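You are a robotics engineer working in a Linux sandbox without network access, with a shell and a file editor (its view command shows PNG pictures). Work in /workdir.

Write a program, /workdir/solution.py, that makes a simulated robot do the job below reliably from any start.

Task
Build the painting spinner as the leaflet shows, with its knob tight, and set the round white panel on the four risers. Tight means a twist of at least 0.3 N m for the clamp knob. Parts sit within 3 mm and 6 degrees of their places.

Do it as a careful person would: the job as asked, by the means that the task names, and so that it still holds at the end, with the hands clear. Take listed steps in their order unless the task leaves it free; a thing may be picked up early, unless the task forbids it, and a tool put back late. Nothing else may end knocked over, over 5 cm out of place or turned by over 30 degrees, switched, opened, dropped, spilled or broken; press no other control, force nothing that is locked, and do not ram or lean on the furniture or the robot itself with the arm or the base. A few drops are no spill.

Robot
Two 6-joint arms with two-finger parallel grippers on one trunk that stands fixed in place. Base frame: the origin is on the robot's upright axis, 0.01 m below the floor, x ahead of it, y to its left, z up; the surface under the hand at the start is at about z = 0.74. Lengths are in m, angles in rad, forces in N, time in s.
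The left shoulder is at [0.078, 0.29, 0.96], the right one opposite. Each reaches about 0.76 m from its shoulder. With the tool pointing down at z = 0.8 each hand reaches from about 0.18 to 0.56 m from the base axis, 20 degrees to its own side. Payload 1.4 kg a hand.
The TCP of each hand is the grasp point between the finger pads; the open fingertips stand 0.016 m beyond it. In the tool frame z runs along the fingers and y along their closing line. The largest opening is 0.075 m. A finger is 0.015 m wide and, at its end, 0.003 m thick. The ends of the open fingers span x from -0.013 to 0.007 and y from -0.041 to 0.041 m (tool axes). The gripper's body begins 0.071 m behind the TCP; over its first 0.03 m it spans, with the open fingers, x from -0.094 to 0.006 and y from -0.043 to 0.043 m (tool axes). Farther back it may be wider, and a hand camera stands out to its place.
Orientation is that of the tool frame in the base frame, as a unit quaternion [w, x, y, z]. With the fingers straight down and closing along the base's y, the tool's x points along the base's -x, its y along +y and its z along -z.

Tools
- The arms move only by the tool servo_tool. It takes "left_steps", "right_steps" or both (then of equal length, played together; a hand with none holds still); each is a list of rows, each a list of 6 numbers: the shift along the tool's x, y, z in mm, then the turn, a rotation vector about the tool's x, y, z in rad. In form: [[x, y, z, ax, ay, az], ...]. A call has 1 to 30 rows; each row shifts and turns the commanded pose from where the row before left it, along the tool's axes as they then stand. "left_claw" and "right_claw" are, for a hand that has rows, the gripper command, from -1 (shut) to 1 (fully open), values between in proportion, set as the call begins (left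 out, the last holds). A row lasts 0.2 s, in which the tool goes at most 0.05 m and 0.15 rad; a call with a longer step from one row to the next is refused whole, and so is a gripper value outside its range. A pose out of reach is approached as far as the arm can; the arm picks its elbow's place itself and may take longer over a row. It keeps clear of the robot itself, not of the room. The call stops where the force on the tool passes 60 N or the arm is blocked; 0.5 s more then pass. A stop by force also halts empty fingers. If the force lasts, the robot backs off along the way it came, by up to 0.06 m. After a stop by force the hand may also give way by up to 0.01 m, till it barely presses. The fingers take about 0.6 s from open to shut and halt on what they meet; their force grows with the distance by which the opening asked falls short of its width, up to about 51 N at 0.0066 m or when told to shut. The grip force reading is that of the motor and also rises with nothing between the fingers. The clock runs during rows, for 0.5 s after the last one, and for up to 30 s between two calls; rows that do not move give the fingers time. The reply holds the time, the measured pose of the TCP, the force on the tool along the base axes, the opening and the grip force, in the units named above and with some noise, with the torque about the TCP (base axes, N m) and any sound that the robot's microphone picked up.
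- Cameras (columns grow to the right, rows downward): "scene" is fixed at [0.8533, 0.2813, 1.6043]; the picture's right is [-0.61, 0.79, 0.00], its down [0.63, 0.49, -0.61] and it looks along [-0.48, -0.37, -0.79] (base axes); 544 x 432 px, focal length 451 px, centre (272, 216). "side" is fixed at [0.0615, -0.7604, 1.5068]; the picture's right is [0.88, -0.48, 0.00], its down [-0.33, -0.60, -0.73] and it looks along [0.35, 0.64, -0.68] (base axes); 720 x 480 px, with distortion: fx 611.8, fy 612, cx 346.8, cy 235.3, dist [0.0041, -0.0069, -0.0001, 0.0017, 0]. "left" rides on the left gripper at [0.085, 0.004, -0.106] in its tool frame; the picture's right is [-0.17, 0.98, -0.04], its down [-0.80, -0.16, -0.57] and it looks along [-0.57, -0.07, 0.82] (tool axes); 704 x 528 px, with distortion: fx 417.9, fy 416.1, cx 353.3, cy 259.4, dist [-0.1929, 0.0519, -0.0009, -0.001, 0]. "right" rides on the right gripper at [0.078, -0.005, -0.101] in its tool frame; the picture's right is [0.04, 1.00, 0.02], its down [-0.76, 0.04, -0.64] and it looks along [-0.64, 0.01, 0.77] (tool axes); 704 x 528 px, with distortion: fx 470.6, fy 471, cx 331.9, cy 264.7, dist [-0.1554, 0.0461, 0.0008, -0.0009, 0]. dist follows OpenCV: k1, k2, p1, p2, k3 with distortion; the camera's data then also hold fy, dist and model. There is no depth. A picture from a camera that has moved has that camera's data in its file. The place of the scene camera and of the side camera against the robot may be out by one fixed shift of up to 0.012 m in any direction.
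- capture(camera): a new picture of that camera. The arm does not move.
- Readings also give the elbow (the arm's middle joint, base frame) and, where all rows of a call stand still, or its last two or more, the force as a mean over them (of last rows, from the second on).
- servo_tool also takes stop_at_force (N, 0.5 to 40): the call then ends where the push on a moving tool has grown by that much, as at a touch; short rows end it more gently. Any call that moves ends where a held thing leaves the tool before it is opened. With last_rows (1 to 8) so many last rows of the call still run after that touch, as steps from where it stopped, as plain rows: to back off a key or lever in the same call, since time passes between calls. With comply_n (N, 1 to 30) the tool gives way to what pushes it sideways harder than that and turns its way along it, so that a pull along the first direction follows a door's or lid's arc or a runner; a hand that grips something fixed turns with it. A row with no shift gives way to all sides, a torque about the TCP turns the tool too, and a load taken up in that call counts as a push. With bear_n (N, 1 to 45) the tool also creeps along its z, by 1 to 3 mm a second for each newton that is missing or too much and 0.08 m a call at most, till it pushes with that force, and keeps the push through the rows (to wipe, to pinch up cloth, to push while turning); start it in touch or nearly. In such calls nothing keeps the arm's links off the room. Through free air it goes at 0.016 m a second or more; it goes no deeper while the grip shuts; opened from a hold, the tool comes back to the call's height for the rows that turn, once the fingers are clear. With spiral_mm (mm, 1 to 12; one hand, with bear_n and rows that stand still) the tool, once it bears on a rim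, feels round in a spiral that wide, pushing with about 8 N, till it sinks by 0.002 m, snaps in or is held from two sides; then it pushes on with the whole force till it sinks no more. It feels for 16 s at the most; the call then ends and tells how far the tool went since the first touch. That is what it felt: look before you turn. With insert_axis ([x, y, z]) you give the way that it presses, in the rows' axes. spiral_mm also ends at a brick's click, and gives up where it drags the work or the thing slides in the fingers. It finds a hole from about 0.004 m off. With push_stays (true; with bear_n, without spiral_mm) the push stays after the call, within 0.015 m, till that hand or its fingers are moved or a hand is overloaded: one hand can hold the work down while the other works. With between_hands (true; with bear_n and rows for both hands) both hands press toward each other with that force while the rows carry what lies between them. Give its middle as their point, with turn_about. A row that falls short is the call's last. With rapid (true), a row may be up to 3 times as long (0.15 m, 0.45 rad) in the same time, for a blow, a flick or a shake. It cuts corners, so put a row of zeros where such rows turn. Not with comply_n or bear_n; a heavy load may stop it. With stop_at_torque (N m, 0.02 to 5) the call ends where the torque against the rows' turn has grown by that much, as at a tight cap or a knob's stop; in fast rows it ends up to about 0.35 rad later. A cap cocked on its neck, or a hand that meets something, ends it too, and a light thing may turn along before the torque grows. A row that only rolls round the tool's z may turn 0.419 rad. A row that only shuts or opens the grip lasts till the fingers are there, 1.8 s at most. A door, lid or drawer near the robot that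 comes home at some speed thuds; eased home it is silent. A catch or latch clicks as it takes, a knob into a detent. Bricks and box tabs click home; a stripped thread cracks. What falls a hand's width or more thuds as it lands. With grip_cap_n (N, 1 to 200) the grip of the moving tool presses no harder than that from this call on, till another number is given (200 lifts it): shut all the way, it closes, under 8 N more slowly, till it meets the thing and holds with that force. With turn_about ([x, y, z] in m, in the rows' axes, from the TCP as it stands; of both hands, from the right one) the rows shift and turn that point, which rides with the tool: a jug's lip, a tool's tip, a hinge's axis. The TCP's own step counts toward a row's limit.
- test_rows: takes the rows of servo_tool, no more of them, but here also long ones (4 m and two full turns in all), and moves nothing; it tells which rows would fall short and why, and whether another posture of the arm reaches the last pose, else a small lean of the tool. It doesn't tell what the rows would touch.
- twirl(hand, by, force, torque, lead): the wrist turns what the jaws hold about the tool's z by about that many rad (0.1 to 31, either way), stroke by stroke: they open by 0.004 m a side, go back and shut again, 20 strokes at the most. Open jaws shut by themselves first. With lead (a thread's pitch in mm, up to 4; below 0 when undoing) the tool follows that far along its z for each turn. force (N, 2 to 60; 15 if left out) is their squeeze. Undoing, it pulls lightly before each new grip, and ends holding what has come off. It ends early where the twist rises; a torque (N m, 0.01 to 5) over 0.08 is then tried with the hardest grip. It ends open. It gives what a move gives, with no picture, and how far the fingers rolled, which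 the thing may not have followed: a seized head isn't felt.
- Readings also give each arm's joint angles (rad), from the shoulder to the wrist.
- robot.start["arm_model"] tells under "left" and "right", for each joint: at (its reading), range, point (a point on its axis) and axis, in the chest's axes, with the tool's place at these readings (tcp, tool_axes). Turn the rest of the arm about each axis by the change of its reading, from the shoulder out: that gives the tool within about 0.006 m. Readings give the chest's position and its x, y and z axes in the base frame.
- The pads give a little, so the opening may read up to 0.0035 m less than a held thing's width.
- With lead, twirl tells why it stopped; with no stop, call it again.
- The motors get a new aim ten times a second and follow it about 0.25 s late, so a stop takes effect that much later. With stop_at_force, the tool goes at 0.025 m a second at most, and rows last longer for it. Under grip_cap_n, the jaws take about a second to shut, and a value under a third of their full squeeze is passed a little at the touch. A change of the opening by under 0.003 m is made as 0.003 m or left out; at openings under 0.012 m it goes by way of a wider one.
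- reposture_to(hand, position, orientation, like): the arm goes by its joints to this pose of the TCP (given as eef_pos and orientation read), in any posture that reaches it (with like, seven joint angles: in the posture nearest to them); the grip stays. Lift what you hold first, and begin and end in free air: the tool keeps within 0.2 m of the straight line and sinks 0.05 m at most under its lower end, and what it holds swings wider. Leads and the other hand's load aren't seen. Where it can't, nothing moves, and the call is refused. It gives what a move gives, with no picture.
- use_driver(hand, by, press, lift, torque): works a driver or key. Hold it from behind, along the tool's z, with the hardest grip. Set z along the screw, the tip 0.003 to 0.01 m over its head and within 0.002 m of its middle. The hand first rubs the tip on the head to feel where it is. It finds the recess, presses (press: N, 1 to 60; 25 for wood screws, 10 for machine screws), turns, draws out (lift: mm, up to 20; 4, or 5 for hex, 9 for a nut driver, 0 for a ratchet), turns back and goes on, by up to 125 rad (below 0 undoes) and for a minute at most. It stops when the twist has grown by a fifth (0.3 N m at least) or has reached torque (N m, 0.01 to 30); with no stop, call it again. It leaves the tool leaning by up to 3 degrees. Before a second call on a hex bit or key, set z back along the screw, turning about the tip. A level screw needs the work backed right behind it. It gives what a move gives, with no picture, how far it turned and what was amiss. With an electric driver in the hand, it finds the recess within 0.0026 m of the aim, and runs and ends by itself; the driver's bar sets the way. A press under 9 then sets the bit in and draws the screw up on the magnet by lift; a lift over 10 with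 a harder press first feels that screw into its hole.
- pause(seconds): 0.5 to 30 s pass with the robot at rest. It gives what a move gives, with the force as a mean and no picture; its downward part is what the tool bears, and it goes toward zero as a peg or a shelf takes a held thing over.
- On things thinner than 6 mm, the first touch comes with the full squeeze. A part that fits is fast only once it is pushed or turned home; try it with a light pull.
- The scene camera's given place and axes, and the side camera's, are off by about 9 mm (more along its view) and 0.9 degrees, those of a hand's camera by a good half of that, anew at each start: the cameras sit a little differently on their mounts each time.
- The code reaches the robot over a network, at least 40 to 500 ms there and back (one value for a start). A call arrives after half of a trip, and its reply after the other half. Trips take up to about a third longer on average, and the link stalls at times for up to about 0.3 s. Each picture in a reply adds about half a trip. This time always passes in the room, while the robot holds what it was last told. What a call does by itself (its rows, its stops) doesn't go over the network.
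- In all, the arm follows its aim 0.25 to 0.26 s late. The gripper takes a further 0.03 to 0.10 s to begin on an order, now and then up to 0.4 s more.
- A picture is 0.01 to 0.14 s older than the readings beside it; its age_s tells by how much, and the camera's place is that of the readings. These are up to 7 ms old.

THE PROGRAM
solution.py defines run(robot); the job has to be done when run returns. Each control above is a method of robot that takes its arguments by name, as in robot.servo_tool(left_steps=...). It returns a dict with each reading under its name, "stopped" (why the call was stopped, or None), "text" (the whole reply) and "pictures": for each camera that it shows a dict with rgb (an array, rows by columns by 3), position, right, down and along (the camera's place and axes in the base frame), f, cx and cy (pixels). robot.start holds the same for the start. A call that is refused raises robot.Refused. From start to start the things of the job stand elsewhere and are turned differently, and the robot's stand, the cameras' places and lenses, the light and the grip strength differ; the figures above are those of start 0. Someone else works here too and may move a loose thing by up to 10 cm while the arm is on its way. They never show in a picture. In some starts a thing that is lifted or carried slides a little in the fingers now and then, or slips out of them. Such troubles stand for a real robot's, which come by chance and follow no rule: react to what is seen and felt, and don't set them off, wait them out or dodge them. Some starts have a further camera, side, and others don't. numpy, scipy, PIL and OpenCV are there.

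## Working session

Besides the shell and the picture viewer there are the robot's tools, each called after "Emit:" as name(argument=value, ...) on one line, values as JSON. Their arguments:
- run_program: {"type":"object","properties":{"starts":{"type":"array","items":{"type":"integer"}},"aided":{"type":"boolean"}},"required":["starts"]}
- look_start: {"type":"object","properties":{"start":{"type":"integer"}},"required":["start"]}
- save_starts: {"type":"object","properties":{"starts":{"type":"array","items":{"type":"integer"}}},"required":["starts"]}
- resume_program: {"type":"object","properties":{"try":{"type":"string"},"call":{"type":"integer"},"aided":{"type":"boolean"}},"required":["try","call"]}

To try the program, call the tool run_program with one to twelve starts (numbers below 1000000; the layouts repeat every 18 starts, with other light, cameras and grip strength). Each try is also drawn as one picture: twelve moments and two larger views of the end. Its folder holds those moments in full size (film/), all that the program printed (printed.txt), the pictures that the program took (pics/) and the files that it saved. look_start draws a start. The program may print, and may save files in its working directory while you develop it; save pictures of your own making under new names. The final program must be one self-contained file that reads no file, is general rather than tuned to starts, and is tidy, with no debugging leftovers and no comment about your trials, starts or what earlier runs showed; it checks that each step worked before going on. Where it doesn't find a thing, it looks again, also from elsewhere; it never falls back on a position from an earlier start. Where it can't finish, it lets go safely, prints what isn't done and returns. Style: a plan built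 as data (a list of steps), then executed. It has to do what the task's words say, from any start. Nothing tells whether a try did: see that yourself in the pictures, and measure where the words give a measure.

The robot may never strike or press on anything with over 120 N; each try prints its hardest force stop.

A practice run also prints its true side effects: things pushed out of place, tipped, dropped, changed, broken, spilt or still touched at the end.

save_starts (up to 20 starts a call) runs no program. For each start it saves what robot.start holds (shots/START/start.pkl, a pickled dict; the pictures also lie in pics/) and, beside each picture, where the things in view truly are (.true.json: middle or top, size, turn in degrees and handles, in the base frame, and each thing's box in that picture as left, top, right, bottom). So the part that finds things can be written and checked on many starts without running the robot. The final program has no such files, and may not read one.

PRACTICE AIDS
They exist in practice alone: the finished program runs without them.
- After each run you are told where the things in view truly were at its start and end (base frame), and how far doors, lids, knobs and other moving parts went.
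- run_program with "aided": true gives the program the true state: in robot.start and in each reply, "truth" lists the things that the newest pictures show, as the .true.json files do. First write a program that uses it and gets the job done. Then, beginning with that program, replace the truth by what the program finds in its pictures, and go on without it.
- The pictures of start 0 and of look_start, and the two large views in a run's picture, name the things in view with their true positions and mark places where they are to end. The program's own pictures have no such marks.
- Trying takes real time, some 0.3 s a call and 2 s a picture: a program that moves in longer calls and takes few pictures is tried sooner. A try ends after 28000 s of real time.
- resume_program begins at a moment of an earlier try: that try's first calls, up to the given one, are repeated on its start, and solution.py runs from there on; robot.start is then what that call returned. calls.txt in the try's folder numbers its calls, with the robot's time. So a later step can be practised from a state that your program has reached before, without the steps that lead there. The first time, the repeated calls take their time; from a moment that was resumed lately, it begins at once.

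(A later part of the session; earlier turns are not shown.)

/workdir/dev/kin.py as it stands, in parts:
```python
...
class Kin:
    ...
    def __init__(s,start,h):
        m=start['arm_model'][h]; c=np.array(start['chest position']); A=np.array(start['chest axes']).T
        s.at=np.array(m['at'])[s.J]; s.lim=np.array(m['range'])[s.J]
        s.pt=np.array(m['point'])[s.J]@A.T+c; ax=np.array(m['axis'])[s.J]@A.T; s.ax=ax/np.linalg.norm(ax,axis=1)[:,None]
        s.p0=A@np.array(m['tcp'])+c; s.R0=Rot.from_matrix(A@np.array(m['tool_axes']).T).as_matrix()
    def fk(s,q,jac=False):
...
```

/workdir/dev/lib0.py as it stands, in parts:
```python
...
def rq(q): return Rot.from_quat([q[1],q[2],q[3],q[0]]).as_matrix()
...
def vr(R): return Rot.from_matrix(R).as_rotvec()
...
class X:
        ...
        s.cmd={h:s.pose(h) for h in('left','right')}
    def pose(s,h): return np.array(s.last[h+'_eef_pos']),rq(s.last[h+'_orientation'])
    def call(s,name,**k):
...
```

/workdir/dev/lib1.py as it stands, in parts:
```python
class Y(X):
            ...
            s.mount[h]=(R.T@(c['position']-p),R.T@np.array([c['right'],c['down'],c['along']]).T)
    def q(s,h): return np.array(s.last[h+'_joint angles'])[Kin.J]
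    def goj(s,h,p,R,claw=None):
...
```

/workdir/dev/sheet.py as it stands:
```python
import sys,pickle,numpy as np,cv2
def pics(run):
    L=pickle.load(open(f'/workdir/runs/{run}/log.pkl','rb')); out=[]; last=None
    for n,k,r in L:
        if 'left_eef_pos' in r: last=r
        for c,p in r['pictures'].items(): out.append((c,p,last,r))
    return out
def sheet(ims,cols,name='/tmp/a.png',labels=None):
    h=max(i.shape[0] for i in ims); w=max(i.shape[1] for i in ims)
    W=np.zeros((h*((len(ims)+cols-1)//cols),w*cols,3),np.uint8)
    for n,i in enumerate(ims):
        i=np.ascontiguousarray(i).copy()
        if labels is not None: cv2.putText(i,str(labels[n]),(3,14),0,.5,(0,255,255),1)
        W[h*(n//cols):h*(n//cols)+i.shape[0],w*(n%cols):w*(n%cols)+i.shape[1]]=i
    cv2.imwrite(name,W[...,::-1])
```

```bash
cd /workdir; cat > dev/truths.py <<'E'
import json,glob,os,sys,numpy as np
def truth(s):
    th={}
    for f in glob.glob(f'/workdir/shots/{s}/pics/*.true.json'):
        for t in json.load(open(f))['things']: th[(t['name'],tuple(t['centre']))]=t
    T={}
    for k in sorted(th): T.setdefault(k[0].split()[-1],[]).append(th[k])
    return T
STARTS=sorted(int(x) for x in os.listdir('/workdir/shots'))
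if __name__=='__main__':
  for s in sorted(STARTS,key=lambda s:(s%18,s)):
    T=truth(s); r=np.array([t['centre'] for t in T['riser']]); d=r[-1]-r[0]; sc=np.linalg.norm(d)/.156; d/=np.linalg.norm(d); n=np.array([-d[1],d[0],0])
    o='%2d s%.3f '%(s,sc)
    if 'foot' in T:
        f=np.array(T['foot'][0]['centre']); L=lambda p:'(%d,%d)'%((p-f)@d/sc*1e3,(p-f)@n/sc*1e3)
        o+='foot %.2f %.2f dR %.2f ris%s pan%s wash%s'%(f[0],f[1],np.hypot(f[0]-.06,f[1]+.3),L(r.mean(0)),L(np.array(T['panel'][0]['centre'])),L(np.array(T['washer'][0]['centre'])))
    else: o+='ris %.2f %.2f'%tuple(r.mean(0)[:2])
    for k in('collar','bearing','shield','hub','knob','arm'):
        if k not in T: o+=' NO'+k
        for t in T.get(k,[]):
            c=t['centre']; dl=min(np.hypot(c[0]-.06,c[1]-.3),np.hypot(c[0]-.06,c[1]+.3))
            if t['tilt']>2 and not(k=='arm' and t['tilt']>177): o+=' %s:%d'%(k,t['tilt'])
            if dl>.58: o+=' %s@%.2f'%(k,dl)
    o+=' A'+str([t['tilt'] for t in T['arm']])
    print(o)
E
python3 dev/truths.py
```

```text
 0 s1.004 foot 0.46 -0.16 dR 0.43 ris(-35,-136) pan(13,-267) wash(-37,263) knob:44 A[180, 0]
18 s1.004 foot 0.46 -0.16 dR 0.43 ris(-35,-136) pan(13,-267) wash(-37,263) knob:45 A[180, 0]
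 1 s0.987 foot 0.41 -0.09 dR 0.41 ris(-36,-137) pan(-4,-311) wash(-37,264) shield:28 A[0, 180]
19 s0.987 foot 0.41 -0.09 dR 0.41 ris(-36,-137) pan(-4,-311) wash(-37,264) shield:28 A[0, 180]
 2 s1.033 foot 0.53 -0.14 dR 0.49 ris(-35,-136) pan(-15,-302) wash(-39,264) collar@0.62 A[180, 0]
20 s1.033 ris 0.49 -0.28 collar@0.62 A[180, 0]
 3 s1.013 foot 0.39 -0.04 dR 0.42 ris(-35,-136) pan(7,-303) wash(-37,264) shield:23 A[180, 0]
21 s1.013 foot 0.39 -0.04 dR 0.42 ris(-35,-136) pan(7,-303) wash(-37,264) shield:23 A[180, 0]
 4 s1.032 foot 0.53 -0.08 dR 0.51 ris(-35,-136) pan(20,-270) wash(-37,264) knob@0.65 A[180, 0]
22 s1.032 foot 0.53 -0.08 dR 0.51 ris(-35,-136) pan(20,-270) wash(-37,263) knob@0.65 A[180, 0]
 5 s0.981 foot 0.55 -0.05 dR 0.55 ris(-36,-137) pan(0,-304) wash(-36,266) A[180, 0]
23 s0.981 foot 0.55 -0.05 dR 0.55 ris(-36,-137) pan(0,-304) wash(-36,266) A[180, 0]
 6 s0.984 foot 0.46 -0.15 dR 0.42 ris(-34,-137) pan(-15,-301) wash(-36,263) bearing:45 bearing@0.61 A[0, 180]
24 s0.984 foot 0.46 -0.15 dR 0.42 ris(-34,-137) pan(-15,-301) wash(-36,263) bearing:45 bearing@0.61 A[0, 180]
25 s1.026 foot 0.44 -0.14 dR 0.41 ris(-35,-137) pan(9,-303) wash(-37,265) A[0, 180]
 8 s0.975 foot 0.51 -0.12 dR 0.48 ris(-35,-137) pan(-1,-305) wash(-37,265) collar:46 bearing@0.61 hub:76 A[180, 0]
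26 s0.975 foot 0.51 -0.12 dR 0.48 ris(-35,-137) pan(-1,-305) wash(-37,265) collar:37 bearing@0.61 hub:76 A[180, 0]
44 s0.975 foot 0.51 -0.12 dR 0.48 ris(-35,-137) pan(0,-305) wash(-37,265) collar:39 bearing@0.61 hub:76 A[180, 0]
 9 s1.053 ris 0.48 -0.31 collar:46 collar@0.60 A[0, 180]
27 s1.053 foot 0.51 -0.17 dR 0.47 ris(-35,-135) pan(12,-275) wash(-38,264) collar:90 collar@0.62 A[0, 180]
10 s1.032 foot 0.47 -0.06 dR 0.48 ris(-35,-136) pan(17,-280) wash(-37,265) shield:25 A[0, 180]
28 s1.032 foot 0.47 -0.06 dR 0.48 ris(-34,-137) pan(18,-280) wash(-38,264) shield:24 A[0, 180]
11 s1.006 foot 0.49 -0.08 dR 0.48 ris(-35,-136) pan(25,-265) wash(-37,263) shield:23 A[180, 0]
29 s1.006 foot 0.49 -0.08 dR 0.48 ris(-35,-136) pan(25,-265) wash(-37,263) shield:23 A[180, 0]
12 s0.997 ris 0.52 -0.22 collar@0.66 shield:25 arm@0.59 A[180, 0]
30 s0.997 ris 0.52 -0.22 collar@0.66 shield:25 arm@0.59 A[180, 0]
13 s1.013 foot 0.51 -0.07 dR 0.50 ris(-35,-136) pan(17,-271) wash(-38,264) knob:43 A[0, 180]
31 s1.013 foot 0.51 -0.07 dR 0.50 ris(-35,-136) pan(17,-271) wash(-38,264) knob:43 A[0, 180]
14 s0.998 foot 0.48 -0.06 dR 0.49 ris(-34,-137) pan(25,-290) wash(-38,264) collar:90 knob:90 A[180, 0]
32 s0.998 foot 0.48 -0.06 dR 0.49 ris(-34,-137) pan(25,-290) wash(-38,264) collar:90 knob:90 A[180, 0]
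15 s1.000 foot 0.47 -0.08 dR 0.47 ris(-35,-136) pan(23,-277) wash(-39,264) A[180, 0]
33 s1.000 foot 0.47 -0.08 dR 0.47 ris(-35,-136) pan(23,-277) wash(-39,264) A[180, 0]
16 s0.996 foot 0.51 -0.23 dR 0.45 ris(-36,-137) pan(1,-310) wash(-36,265) arm:90 A[180, 90]
34 s0.996 foot 0.51 -0.23 dR 0.45 ris(-36,-137) pan(1,-310) wash(-36,265) A[180, 180]
52 s0.996 foot 0.51 -0.23 dR 0.45 ris(-36,-137) pan(1,-310) wash(-36,265) arm:90 A[180, 90]
17 s1.058 foot 0.43 -0.20 dR 0.38 ris(-35,-137) pan(-3,-286) wash(-37,264) A[180, 0]
35 s1.058 foot 0.43 -0.20 dR 0.38 ris(-35,-137) pan(-3,-286) wash(-37,264) A[180, 0]
```

```bash
cd /workdir/dev; cat > geo.py <<'E'
from kin import *
from scipy.spatial import ConvexHull
from sheet import *
np.set_printoptions(precision=2,suppress=True,linewidth=200)
# all in mm
def pose(p=(0,0,0),R=np.eye(3)):
    T=np.eye(4); T[:3,:3]=R; T[:3,3]=p; return T
def inv(T): return pose(-T[:3,:3].T@T[:3,3],T[:3,:3].T)
def app(T,X): return X@T[:3,:3].T+T[:3,3]
def rot(v): return cv2.Rodrigues(np.array(v,float))[0]
def twist(d): return pose(d[:3],rot(d[3:]))
def unit(v): return v/np.maximum(np.linalg.norm(v,axis=-1,keepdims=True),1e-12)
class View:
    def __init__(s,p):
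        s.rgb=p['rgb']; s.f=np.array([p['f'],p.get('fy',p['f'])]); s.c=np.array([p['cx'],p['cy']]); s.d=np.array(p.get('dist',np.zeros(5)),float)
        s.T=pose(np.array(p['position'])*1e3,Rot.from_matrix(np.array([p['right'],p['down'],p['along']]).T).as_matrix())
        s.im=cv2.GaussianBlur(s.rgb.astype(np.float32),(0,0),.7)
    def proj(s,X):
        x=X[...,:2]/np.maximum(X[...,2:],1); r=(x*x).sum(-1,keepdims=True); k1,k2,p1,p2,_=s.d
        xy=2*x[...,:1]*x[...,1:]
        return (x*(1+k1*r+k2*r*r)+xy*[p1,p2]+(r+2*x*x)*[p2,p1])*s.f+s.c
    def ray(s,u):
        K=np.array([[s.f[0],0,s.c[0]],[0,s.f[1],s.c[1]],[0,0,1]])
        x=cv2.undistortPointsIter(np.array(u,float).reshape(-1,1,2),K,s.d,None,None,(3,30,1e-6))[:,0]
        return np.c_[x,np.ones(len(x))]
class Shape:
    def __init__(s,step=2.5): s.P=np.zeros((0,3)); s.D=np.zeros((0,3)); s.sol=[]; s.cones=[]; s.step=step
    def add(s,P,D): s.P=np.r_[s.P,P]; s.D=np.r_[s.D,D]
    def circle(s,r,z,c=(0,0),n=24):
        a=np.arange(n)*2*np.pi/n; s.add(np.c_[c[0]+r*np.cos(a),c[1]+r*np.sin(a),z+0*a],np.c_[-np.sin(a),np.cos(a),0*a]); return s
    def line(s,a,b,n=6):
        a=np.array(a,float);b=np.array(b,float); t=(np.arange(n)[:,None]+.75)/(n+.5); s.add(a+t*(b-a),0*t+unit(b-a)); return s
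    def solid(s,V):
        s.sol.append(V); return s
    def cone(s,r0,z0,r1,z1,c=(0,0),n=5):
        a=np.arange(24)*np.pi/12
        if n: s.cones.append((r0,z0,r1,z1,np.array(c),n))
        return s.solid(np.vstack([np.c_[c[0]+r*np.cos(a),c[1]+r*np.sin(a),z+0*a] for r,z in((r0,z0),(r1,z1))]))
    def box(s,lo,hi,n=(6,6,2)):
        V=np.array([[x,y,z] for x in(lo[0],hi[0]) for y in(lo[1],hi[1]) for z in(lo[2],hi[2])],float)
        for i in range(8):
            for k,b in enumerate((4,2,1)):
                if not i&b and n[k]: s.line(V[i],V[i|b],n[k])
        return s.solid(V)
    def points(s,eye):
        P=[s.P];D=[s.D]
        for r0,z0,r1,z1,c,n in s.cones:
            e=eye[:2]-c; d=np.linalg.norm(e); k=np.clip((r0+(r1-r0)*(eye[2]-z0)/(z1-z0))/d,-1,1)
            for sg in(-1,1):
                a=np.arctan2(e[1],e[0])+sg*np.arccos(k); u=np.array([np.cos(a),np.sin(a)])
                A=np.r_[c+r0*u,z0];B=np.r_[c+r1*u,z1]; t=(np.arange(n)[:,None]+.5)/n
                P.append(A+t*(B-A)); D.append(0*t+unit(B-A))
        return np.vstack(P),np.vstack(D)
    def hides(s,P,eye,m=.15):
        if not hasattr(s,'eq'): s.eq=[np.unique(ConvexHull(V).equations.round(5),axis=0) for V in s.sol]
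        h=np.zeros(len(P),bool)
        for E in s.eq:
            a=P@E[:,:3].T+E[:,3]+m; b=eye@E[:,:3].T+E[:,3]+m
            with np.errstate(all='ignore'): t=a/(a-b)
            h|=(np.where(a>b,t,0).max(1).clip(0)<np.where(a<b,t,1).min(1).clip(None,1))
        return h
def edges(v,Tco,sh,L,occ=(),mask=None):
    eye=inv(Tco)[:3,3]; P,D=sh.points(eye); X=app(Tco,P); u=v.proj(X); t=unit(v.proj(app(Tco,P+.1*D))-u); n=t[:,::-1]*[1,-1]
    H,W=v.rgb.shape[:2]
    ok=(X[:,2]>20)&(u>4).all(1)&(u<[W-5,H-5]).all(1)&(np.abs(X[:,:2]).max(1)<1.3*X[:,2])&~sh.hides(P,eye)
    for T,o in occ: ok&=~o.hides(app(inv(T),X),inv(T)[:3,3])
    if mask is not None: ok[ok]&=~mask[u[ok,1].astype(int),u[ok,0].astype(int)]
    i=np.nonzero(ok)[0]; u=u[i];n=n[i];t=t[i]
    if not len(i): return i,u,n,np.zeros(0)
    k=np.arange(-L-1,L+1.01,.5)
    pr=0
    for o in(-1,0,1):
        g=(u[:,None]+k[:,None]*n[:,None]+o*t[:,None]).astype(np.float32); pr=pr+cv2.remap(v.im,g[...,0],g[...,1],cv2.INTER_LINEAR,borderMode=cv2.BORDER_REPLICATE)/3
    g=np.linalg.norm(pr[:,2:]-pr[:,:-2],axis=2); k=k[1:-1]
    pk=(g[:,1:-1]>=g[:,2:])&(g[:,1:-1]>g[:,:-2])
    sc=pk*g[:,1:-1]/(g[:,1:-1]+8)*np.exp(-.5*(k[1:-1]/L/.7)**2)
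    j=sc.argmax(1)+1; r=np.arange(len(j)); a,b,c=g[r,j-1],g[r,j],g[r,j+1]
    off=k[j]+.25*(a-c)/np.minimum(a-2*b+c,-1e-6)
    w=np.where(sc.max(1)>0,b*b/(b*b+36),0); off[w==0]=0
    return i,u+off[:,None]*n,n,w
def draw(im,v,Tco,sh,col=(0,255,0),z=1):
    eye=inv(Tco)[:3,3]; P,D=sh.points(eye); P=P[~sh.hides(P,eye)]; X=app(Tco,P); X=X[(X[:,2]>20)&(np.abs(X[:,:2]).max(1)<1.3*X[:,2])]
    for u in v.proj(X): cv2.circle(im,tuple(np.round(((u+.5)*z-.5)*16).astype(int)),12,col,-1,cv2.LINE_AA,4)
G=dict(fr=75,fz=8,br=19,bz0=13,bz1=18,sr=5,sz=88,sc=1.5,h1=79,h2=104,h3=132,hr=4.5,h0r=4.5,aw=12,ah=14,nw=12.5,rr=13,rz0=12,rz1=37,pr=4,rt=51)
def foot(g):
    s=Shape().circle(g['fr'],g['fz'],n=90).circle(g['fr'],0,n=90).cone(g['fr'],0,g['fr'],g['fz'],n=2).cone(g['fr'],g['fz'],g['br'],g['bz0'],n=0)
    s.circle(g['br'],g['bz0'],n=30).circle(g['br'],g['bz1'],n=30).cone(g['br'],g['bz0'],g['br'],g['bz1'],n=1)
    return s.cone(g['sr'],g['bz1'],g['sr'],g['sz']-g['sc'],n=20).circle(g['sr']-g['sc'],g['sz'],n=12)
def arm(g):
    s=Shape(); w=g['aw'];h=g['ah']/2
    s.box((g['nw'],-w,-h),(150,w,h),(25,6,2)).box((-150,-w,-h),(-g['nw'],w,h),(25,6,2)).box((-20,-w,-h),(20,w,0),(0,0,0))
    for x in(g['h1'],g['h2'],g['h3']):
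        for a in(-x,x):
            for z in(-h,h): s.circle(g['hr'],z,(a,0),12)
    return s.circle(g['h0r'],0,n=12).circle(g['h0r'],-h,n=12)
def riser(g):
    return Shape().circle(g['rr'],g['rz0']).circle(g['rr'],g['rz1']).cone(g['rr'],g['rz0'],g['rr'],g['rz1'],n=8).cone(g['pr'],g['rz1'],g['pr'],g['rz1']+6,n=2).cone(g['pr'],g['rz1']+6,2,g['rt'],n=2)
E
cat > e1.py <<'E'
from geo import *
from truths import truth
P=pics('003_start0'); T=truth(0); S=.9453
def op(t,z): return pose(np.r_[t['centre'][:2],z]*1e3/S,rot([0,0,np.radians(t['yaw'])])@rot([np.radians(t['tilt']),0,0]))
obj=[(foot,op(T['foot'][0],.755))]+[(arm,op(t,.755+.007*S)) for t in T['arm']]+[(riser,op(t,.7588)) for t in T['riser']]
if __name__=='__main__':
  ims=[]
  for i in [1,2,26,30]:
    v=View(P[i][1]); v.T[:3,3]/=S; im=v.rgb.copy()
    for f,To in obj: draw(im,v,inv(v.T)@To,f(G))
    ims.append(im[::-1,::-1])
  sheet(ims,2)
E
python3 e1.py
```

```text
(no output)
```

View /tmp/a.png

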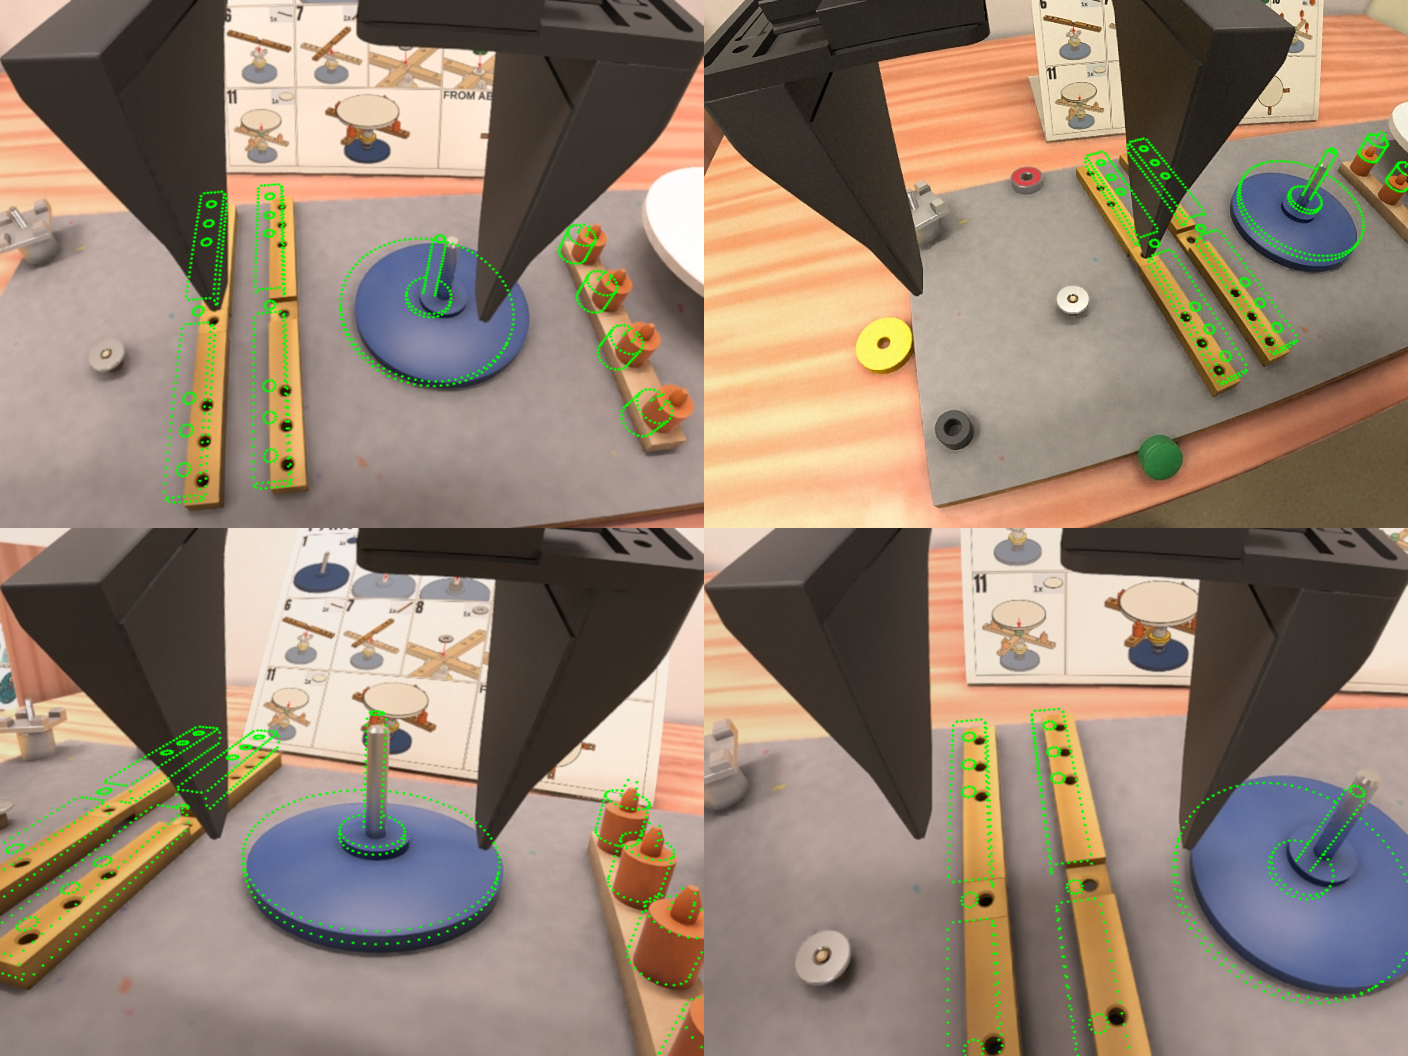

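```bash
cd /workdir/dev; cat >> geo.py <<'E'
def fmask(v):
    m=(v.im.max(2)<95)&(v.im[...,2]<v.im[...,0]+8); m=cv2.morphologyEx(m.astype(np.uint8),cv2.MORPH_OPEN,np.ones((5,5)))
    n,l,st,_=cv2.connectedComponentsWithStats(m); m=np.isin(l,[i for i in range(1,n) if st[i,4]>8000])
    return cv2.dilate(m.astype(np.uint8),np.ones((13,13)))>0
def omaps(v):
    if not hasattr(v,'om'):
        gx=cv2.Sobel(v.im,cv2.CV_32F,1,0)/8; gy=cv2.Sobel(v.im,cv2.CV_32F,0,1)/8
        a,b,c=(gx*gx).sum(2),(gx*gy).sum(2),(gy*gy).sum(2)
        v.om=np.dstack([a-c,2*b])/(a+c+25)[...,None]
    return v.om
def shift(v,items,L,mask):
    om=cv2.GaussianBlur(omaps(v)*~mask[...,None],(0,0),2); om=np.pad(om,((L,L),(L,L),(0,0))); sc=0
    for T,sh in items:
        eye=inv(T)[:3,3]; P,D=sh.points(eye); k=~sh.hides(P,eye); P=P[k];D=D[k]; X=app(T,P); u=v.proj(X); t=unit(v.proj(app(T,P+.1*D))-u)
        for (x,y),(a,b),Xi in zip(u.round().astype(int),t,X):
            if 0<=x<v.rgb.shape[1] and 0<=y<v.rgb.shape[0] and np.abs(Xi[:2]).max()<1.3*Xi[2]: sc=sc+om[y:y+2*L+1,x:x+2*L+1]@np.array([b*b-a*a,-2*a*b],np.float32)
    j=np.unravel_index(sc.argmax(),sc.shape); return np.array(j[::-1])-L
def gn(f,x,eps,it=2):
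    for _ in range(it):
        r=f(x); J=np.array([(f(x+eps[i]*np.eye(len(x))[i])-r)/eps[i] for i in range(len(x))]).T
        w=1/(1+(r/gn.c)**2); x=x-np.linalg.solve(J.T@(J*w[:,None])+np.diag(1e-8/eps**2),J.T@(w*r))
    return x,f(x)
gn.c=1.
E6=np.r_[[1e-2]*3,[1e-4]*3]
def fitcam(v,Tc,items,mask,Ls=(8,5,3,2)):
    for L in Ls:
        X=[];U=[];N=[]
        for To,sh in items:
            T=inv(Tc)@To; i,u,n,w=edges(v,T,sh,L,mask=mask); X.append(app(To,sh.points(inv(T)[:3,3])[0][i])); U.append(u); N.append(n*w[:,None])
        X=np.vstack(X);U=np.vstack(U);N=np.vstack(N); gn.c=L/3
        x,r=gn(lambda x:((v.proj(app(inv(Tc@twist(x)),X))-U)*N).sum(1),np.zeros(6),E6,4); Tc=Tc@twist(x)
    return Tc,np.median(np.abs(r)),len(r)
E
cat > e2.py <<'E'
from e1 import *
P2=pics('002_start0')
A=[P[i] for i in[1,2,24,25,26,27,28,29,30,31,32,34,35,39,0,3]]+P2[-2:]
V=[View(a[1]) for a in A]; C=[];M=[]
items=[(To,f(G)) for f,To in obj]
for v,a in zip(V,A):
    v.T[:3,3]/=S; m=fmask(v); M.append(m)
    d=shift(v,[(inv(v.T)@To,sh) for To,sh in items],35,m)/v.f
    Tc,e,n=fitcam(v,v.T@twist([0,0,0,d[1],-d[0],0]),items,m,(10,8,8,5,5,3,2)); C.append(Tc); print(a[0],d*v.f,round(e,2),n)
K=[k for k in G if k not in('sz',)]; O=[o[1] for o in obj]
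for L in(4,3,3,2,2,1.5):
    shs={f:f(G) for f in(foot,arm,riser)}; cor=[]
    for a,v in enumerate(V):
        for b,(f,_) in enumerate(obj):
            cor.append((a,b)+edges(v,inv(C[a])@O[b],shs[f],L,[(inv(C[a])@O[c],shs[obj[c][0]]) for c in range(len(O)) if c!=b],M[a]))
    def unpack(x):
        g=dict(G); g.update({k:G[k]+x[i] for i,k in enumerate(K)}); x=x[len(K):]
        o=[pose([x[3*i],x[3*i+1],0])@O[i]@twist([0,0,0,0,0,x[3*i+2]/100]) for i in range(len(O))]; x=x[3*len(O):]
        return g,o,[C[i]@twist(x[6*i:6*i+6]*[1,1,1,.01,.01,.01]) for i in range(len(C))]
    def res(x):
        g,o,c=unpack(x); sh={f:f(g) for f in shs}; R=[]
        for a,b,i,u,n,w in cor:
            if len(i):
                T=inv(c[a])@o[b]; R.append(((V[a].proj(app(T,sh[obj[b][0]].points(inv(T)[:3,3])[0][i]))-u)*n).sum(1)*w)
        R+=[.3*(oi[:2,3]-ob[1][:2,3]) for oi,ob in zip(o,obj)]
        return np.concatenate(R)
    n=len(K)+3*len(O)+6*len(C); gn.c=L/3
    x,r=gn(res,np.zeros(n),np.full(n,1e-2),1); g,O,C=unpack(x); G.update(g); print(L,np.median(np.abs(r)))
print({k:round(float(v),2) for k,v in G.items()})
for a,v,c in zip(A,V,C):
    h=a[0]
    if h in('left','right'):
        Tt=pose(np.array(a[2][h+'_eef_pos'])*1e3/S,rq(a[2][h+'_orientation'])); Tn=c@inv(v.T)@Tt; D=inv(Tt)@Tn
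        print(h[0],np.array(a[2][h+'_joint angles'])[Kin.J],'base',(Tn[:3,3]-Tt[:3,3])*S,np.degrees(vr(Tn[:3,:3]@Tt[:3,:3].T)),'tool',D[:3,3]*S,np.degrees(vr(D[:3,:3])))
pickle.dump((G,O,C),open('e2.pkl','wb'))
ims=[]
for i in[3,4,8,10]:
    im=V[i].rgb.copy()
    for (f,_),To in zip(obj,O): draw(im,V[i],inv(C[i])@To,f(G))
    ims.append(im[::-1,::-1][100:])
sheet(ims,2)
E
time python3 e2.py
```

```text
right [-15.  -2.] 0.55 916
left [  9. -13.] 0.47 748
right [ -4. -12.] 0.52 784
right [-1. -4.] 0.48 585
right [ -3. -14.] 0.43 725
right [ 6. -6.] 0.27 343
right [-6. 16.] 0.53 524
right [-13.  11.] 0.42 673
right [-13.   0.] 0.43 572
right [-6.  3.] 0.41 393
right [ -2. -17.] 0.35 613
right [  6. -19.] 0.35 636
right [ -5. -14.] 0.43 817
right [ -6. -14.] 0.48 851
scene [ -2. -11.] 0.27 1029
side [-7.  4.] 0.28 1026
right [ -6. -13.] 0.35 599
right [-6. -7.] 0.48 365
4 0.24249800600072718
3 0.17747613566734438
3 0.17186641020919297
2 0.15808764811328654
2 0.1546431943687366
1.5 0.14357731466012083
{'fr': 75.03, 'fz': 10.6, 'br': 19.95, 'bz0': 17.75, 'bz1': 17.74, 'sr': 5.84, 'sz': 88.0, 'sc': 1.61, 'h1': 78.06, 'h2': 106.08, 'h3': 134.12, 'hr': 4.1, 'h0r': 4.26, 'aw': 11.95, 'ah': 13.32, 'nw': 12.56, 'rr': 12.87, 'rz0': 10.57, 'rz1': 36.47, 'pr': 4.94, 'rt': 51.31}
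r [0.57 0.33 1.47 1.35 1.58 0.56] base [-6.23  4.58 -2.51] [ 2.2  -2.46 -0.35] tool [6.22 4.63 2.46] [-2.19 -2.47  0.37]
l [0.5  0.2  1.63 1.31 1.57 0.49] base [ 0.49 -6.01 -5.09] [-1.45 -2.3  -0.1 ] tool [-0.52 -6.02  5.08] [ 1.43 -2.31  0.09]
r [ 0.34  0.4   1.63  1.12  1.57 -0.  ] base [-3.43  0.48 -2.8 ] [ 2.03 -3.04 -0.43] tool [3.07 1.6  2.8 ] [-0.89 -3.54  0.43]
r [ 0.35  0.64  1.49  1.02  1.57 -0.  ] base [-2.95 -1.17 -3.09] [ 2.03 -2.94 -0.58] tool [ 3.16 -0.09  3.1 ] [-0.9  -3.46  0.57]
r [ 0.35  0.1   2.31  0.3   1.57 -0.  ] base [-2.89 -0.09  0.93] [ 1.95 -2.85 -0.01] tool [ 2.11  0.91 -1.99] [-0.77 -3.35  0.36]
r [ 0.61  0.84  1.31  1.18  2.15 -1.25] base [-0.8  -1.48 -4.5 ] [ 3.05 -1.93 -0.77] tool [-1.62  1.25  4.35] [ 1.91 -2.23  2.24]
r [0.43 0.65 1.34 1.16 1.57 1.48] base [-4.68  5.87 -1.18] [ 1.66 -2.36 -0.28] tool [ 7.43 -1.09  1.16] [-2.87  0.26  0.29]
r [0.65 0.86 0.82 1.47 1.57 1.  ] base [-6.17  5.48 -2.34] [ 2.1  -2.1  -0.39] tool [7.67 3.02 2.37] [-2.7  -1.24  0.38]
r [0.61 0.89 0.91 1.35 1.57 0.62] base [-5.84  4.17 -3.24] [ 2.21 -2.28 -0.3 ] tool [5.87 4.12 3.25] [-2.23 -2.27  0.3 ]
r [0.57 1.12 0.74 1.27 1.57 0.58] base [-4.74  1.83 -3.74] [ 1.88 -2.38 -0.4 ] tool [4.75 1.8  3.74] [-1.89 -2.37  0.4 ]
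r [-0.01 -0.04  2.06  1.12  1.58  0.  ] base [-3.23 -1.3  -3.05] [ 1.21 -3.64 -0.4 ] tool [ 3.22 -1.3   3.06] [-1.24 -3.62  0.42]
r [-0.23 -0.24  2.71  0.23  1.3  -0.51] base [-1.31 -3.47  1.81] [ 0.61 -3.72  0.15] tool [ 1.18 -2.84 -2.76] [ 0.5  -3.71 -0.45]
r [0.28 0.49 1.34 1.31 1.57 0.1 ] base [-3.7   0.06 -3.08] [ 1.96 -3.02 -0.47] tool [3.62 0.72 3.09] [-1.39 -3.32  0.47]
r [0.28 0.49 1.34 1.31 1.57 0.1 ] base [-3.7   0.68 -3.04] [ 1.91 -3.06 -0.36] tool [3.51 1.31 3.05] [-1.34 -3.35  0.35]
r [0.16 0.49 1.5  1.14 1.57 0.16] base [-3.42 -0.41 -3.2 ] [ 1.64 -3.23 -0.3 ] tool [ 3.45 -0.39  3.17] [-1.62 -3.24  0.31]
r [0.17 0.6  1.48 1.06 1.57 0.17] base [-3.76  0.01 -2.86] [ 1.65 -3.25 -0.3 ] tool [ 3.76 -0.01  2.86] [-1.67 -3.25  0.29]
real	0m22.167s
user	0m22.696s
sys	0m0.320s
```

View /tmp/a.png

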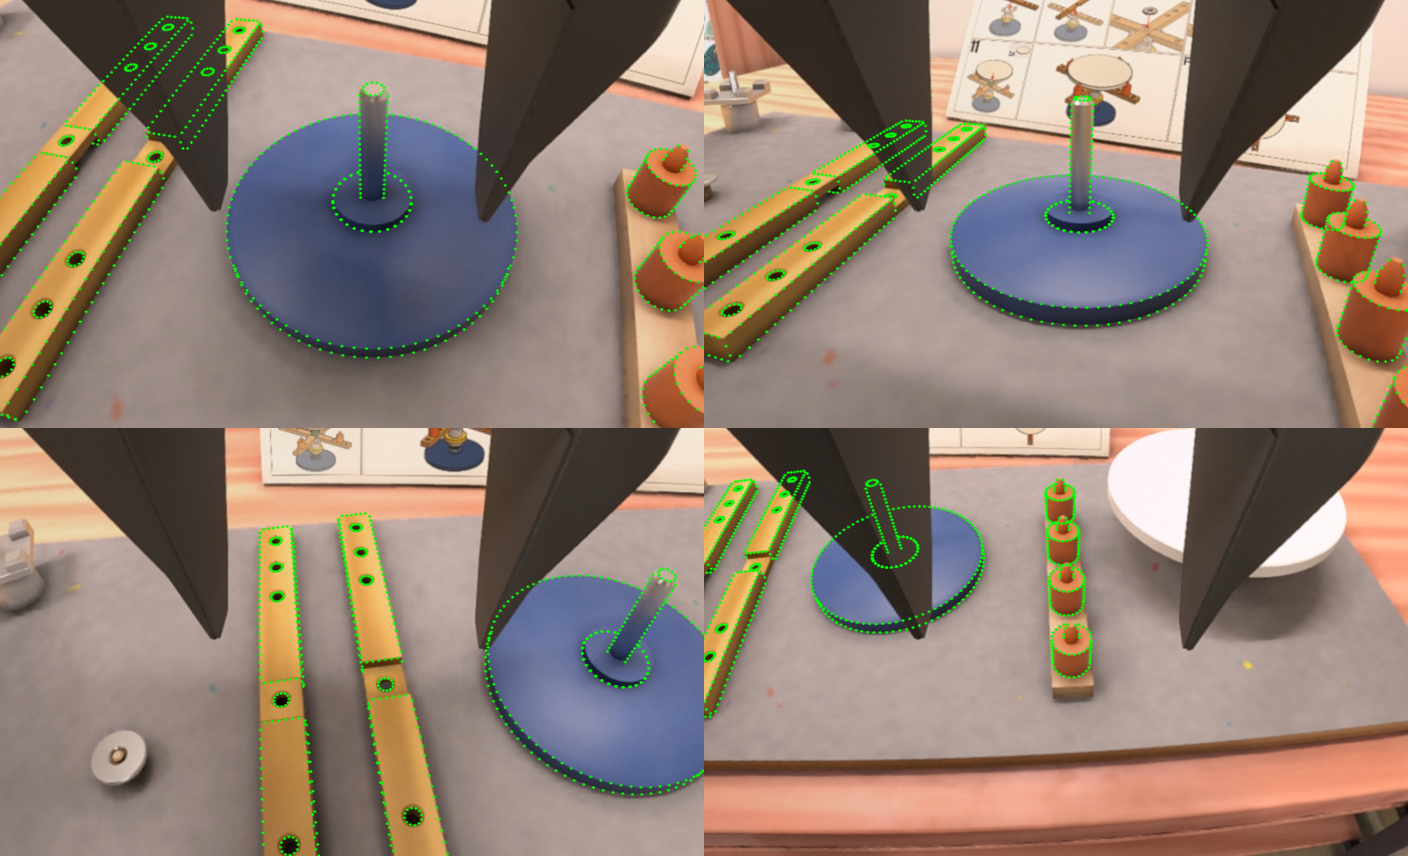

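```bash
cd /workdir/dev; cat > e3.py <<'E'
from e1 import *
from scipy.optimize import least_squares
P2=pics('002_start0')
A=[P[i] for i in[1,2,24,25,26,27,28,29,30,31,32,34,35,39,0,3]]+P2[-2:]
G,O,C=pickle.load(open('e2.pkl','rb')); k=Kin(P[0][2],'right'); D=[]
for a,c in zip(A,C):
    if a[0]!='right': continue
    c=c.copy(); c[:3,3]*=S; q=np.array(a[2]['right_joint angles'])[Kin.J]; p,R=k.fk(q); D.append((q,inv(pose(p*1e3,R))@View(a[1]).T,c))
print(np.array([np.r_[d[1][:3,3],np.degrees(vr(d[1][:3,:3]))] for d in D]).std(0))
def model(x,q,M):
    p,R,J,Pj=k.fk(q,True); m=[(Pj[1]+Pj[2])/2,Pj[2]/2+Pj[3]/2,Pj[4],(Pj[5]*2+p)/3]; ms=[1.4,1,.8,1]; first=[0,0,1,2,3,3]
    tau=np.array([sum(mm*np.cross(c-Pj[j],[0,0,-9.8])@J[3:,j] for c,mm in list(zip(m,ms))[first[j]:]) for j in range(6)])
    p,R=k.fk(q+np.radians(x[:6]+x[18:24]*tau)); return twist(x[12:18]*np.r_[1,1,1,[.01745]*3])@pose(p*1e3,R)@M@twist(x[6:12]*np.r_[1,1,1,[.01745]*3])
for name,sg in[('off',np.r_[[3]*6,[5]*3,[1]*3,[1e-3]*12]),('off+base',np.r_[[3]*6,[5]*3,[1]*3,[5]*3,[1e-3]*9]),('off+comp',np.r_[[3]*6,[5]*3,[1]*3,[1e-3]*6,[.5]*6]),('all',np.r_[[3]*6,[5]*3,[1]*3,[10]*3,[.5]*3,[.5]*6])]:
    def res(x):
        r=[]
        for q,M,c in D:
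            E=M@inv(model(x,q,M))@c@inv(M); r.append(np.r_[E[:3,3]/.3,np.degrees(vr(E[:3,:3]))/.1])
        return np.r_[np.concatenate(r),x/sg]
    s=least_squares(res,np.zeros(24),x_scale=sg); r=s.fun[:-24].reshape(-1,6)*np.r_[[.3]*3,[.1]*3]
    print(name,s.x,'\n rms',r.std(0))
print(r)
E
python3 e3.py
```

```text
[0.2  0.19 0.22 0.06 0.06 0.06]
off [ 0.07 -0.82  1.97 -3.16 -1.21 -0.49 -1.28 -6.76 -5.77 -1.34 -0.74  0.68 -0.   -0.    0.    0.   -0.   -0.    0.    0.01  0.   -0.    0.   -0.  ] 
 rms [1.92 1.96 1.7  0.39 0.29 0.23]
off+base [ -0.43   0.13   0.31  -3.16  -1.2    0.03  -1.92  -6.77   0.17  -0.73  -0.14  -0.14 -11.53  -1.04   4.16  -0.    -0.    -0.     0.     0.     0.     0.    -0.    -0.  ] 
 rms [0.36 0.65 0.47 0.18 0.12 0.14]
off+comp [ 0.28 -3.92  5.17 -3.69 -0.78  0.19 -2.83 -6.11 -3.5  -0.57 -0.19  0.55 -0.   -0.    0.    0.   -0.   -0.    0.    0.2  -0.39  0.06  1.04 -0.01] 
 rms [1.05 1.49 0.95 0.27 0.35 0.18]
all [-0.46  0.29  0.57 -3.2  -1.43 -0.06 -1.74 -6.15  0.03 -0.38 -0.21 -0.07  3.96 -1.03  1.09  0.02 -0.93  0.04 -0.    0.03 -0.05  0.33  0.47 -0.  ] 
 rms [0.17 0.46 0.32 0.07 0.04 0.1 ]
[[ 0.16  0.33 -0.39  0.01  0.01 -0.05]
 [-0.06  0.06 -0.33  0.04 -0.02  0.03]
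 [ 0.02 -1.1  -0.23  0.03 -0.01  0.17]
 [ 0.01 -0.51  0.06  0.01 -0.04  0.13]
 [-0.21 -0.09  0.42 -0.03  0.05  0.22]
 [-0.27 -0.24  0.62 -0.   -0.05 -0.13]
 [-0.09  0.08 -0.53 -0.04  0.01 -0.01]
 [ 0.44  0.8  -0.29 -0.05 -0.03 -0.1 ]
 [-0.01 -0.43  0.01  0.23 -0.06 -0.01]
 [-0.1  -0.03 -0.06  0.03  0.06 -0.01]
 [-0.1   0.37  0.07  0.05  0.01 -0.1 ]
 [ 0.15 -0.26  0.05 -0.09  0.04  0.07]
 [ 0.03  0.37  0.05 -0.04  0.01 -0.04]
 [-0.14  0.06  0.5  -0.07  0.04 -0.09]
 [ 0.19  0.59  0.06 -0.08 -0.02 -0.1 ]]
```

```bash
cd /workdir/dev; cat > e4.py <<'E'
from geo import *
P=pics('003_start0'); P2=pics('002_start0')
def grid(im,x0,y0,z,st=20):
    for x in range((x0//st+1)*st,x0+im.shape[1]//z,st): cv2.line(im,(int((x-x0+.5)*z),0),(int((x-x0+.5)*z),6),(0,0,255)); cv2.putText(im,str(x),(int((x-x0)*z)-12,18),0,.35,(0,0,255))
    for y in range((y0//st+1)*st,y0+im.shape[0]//z,st): cv2.line(im,(0,int((y-y0+.5)*z)),(6,int((y-y0+.5)*z)),(0,0,255)); cv2.putText(im,str(y),(8,int((y-y0)*z)+5),0,.35,(0,0,255))
    return im
def crop(rgb,x0,y0,w,h,z,g=1): return grid(cv2.resize((rgb[y0:y0+h,x0:x0+w].astype(float)*g).clip(0,255).astype(np.uint8),None,fx=z,fy=z,interpolation=cv2.INTER_CUBIC),x0,y0,z)
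if __name__=='__main__':
  a=crop(P2[4][1]['rgb'],0,190,704,338,2,2.6)
  b=np.hstack([crop(P2[4][1]['rgb'],170,195,70,90,5,2.6),crop(P2[6][1]['rgb'],460,205,70,90,5,2.6),crop(P[38][1]['rgb'],280,250,70,90,5,2.6),crop(P[38][1]['rgb'],415,230,70,90,5,2.6)])
  W=np.zeros((676+450,1408,3),np.uint8); W[:676]=a; W[676:,:1400]=b; sheet([W],1)
E
python3 e4.py
```

```text
(no output)
```

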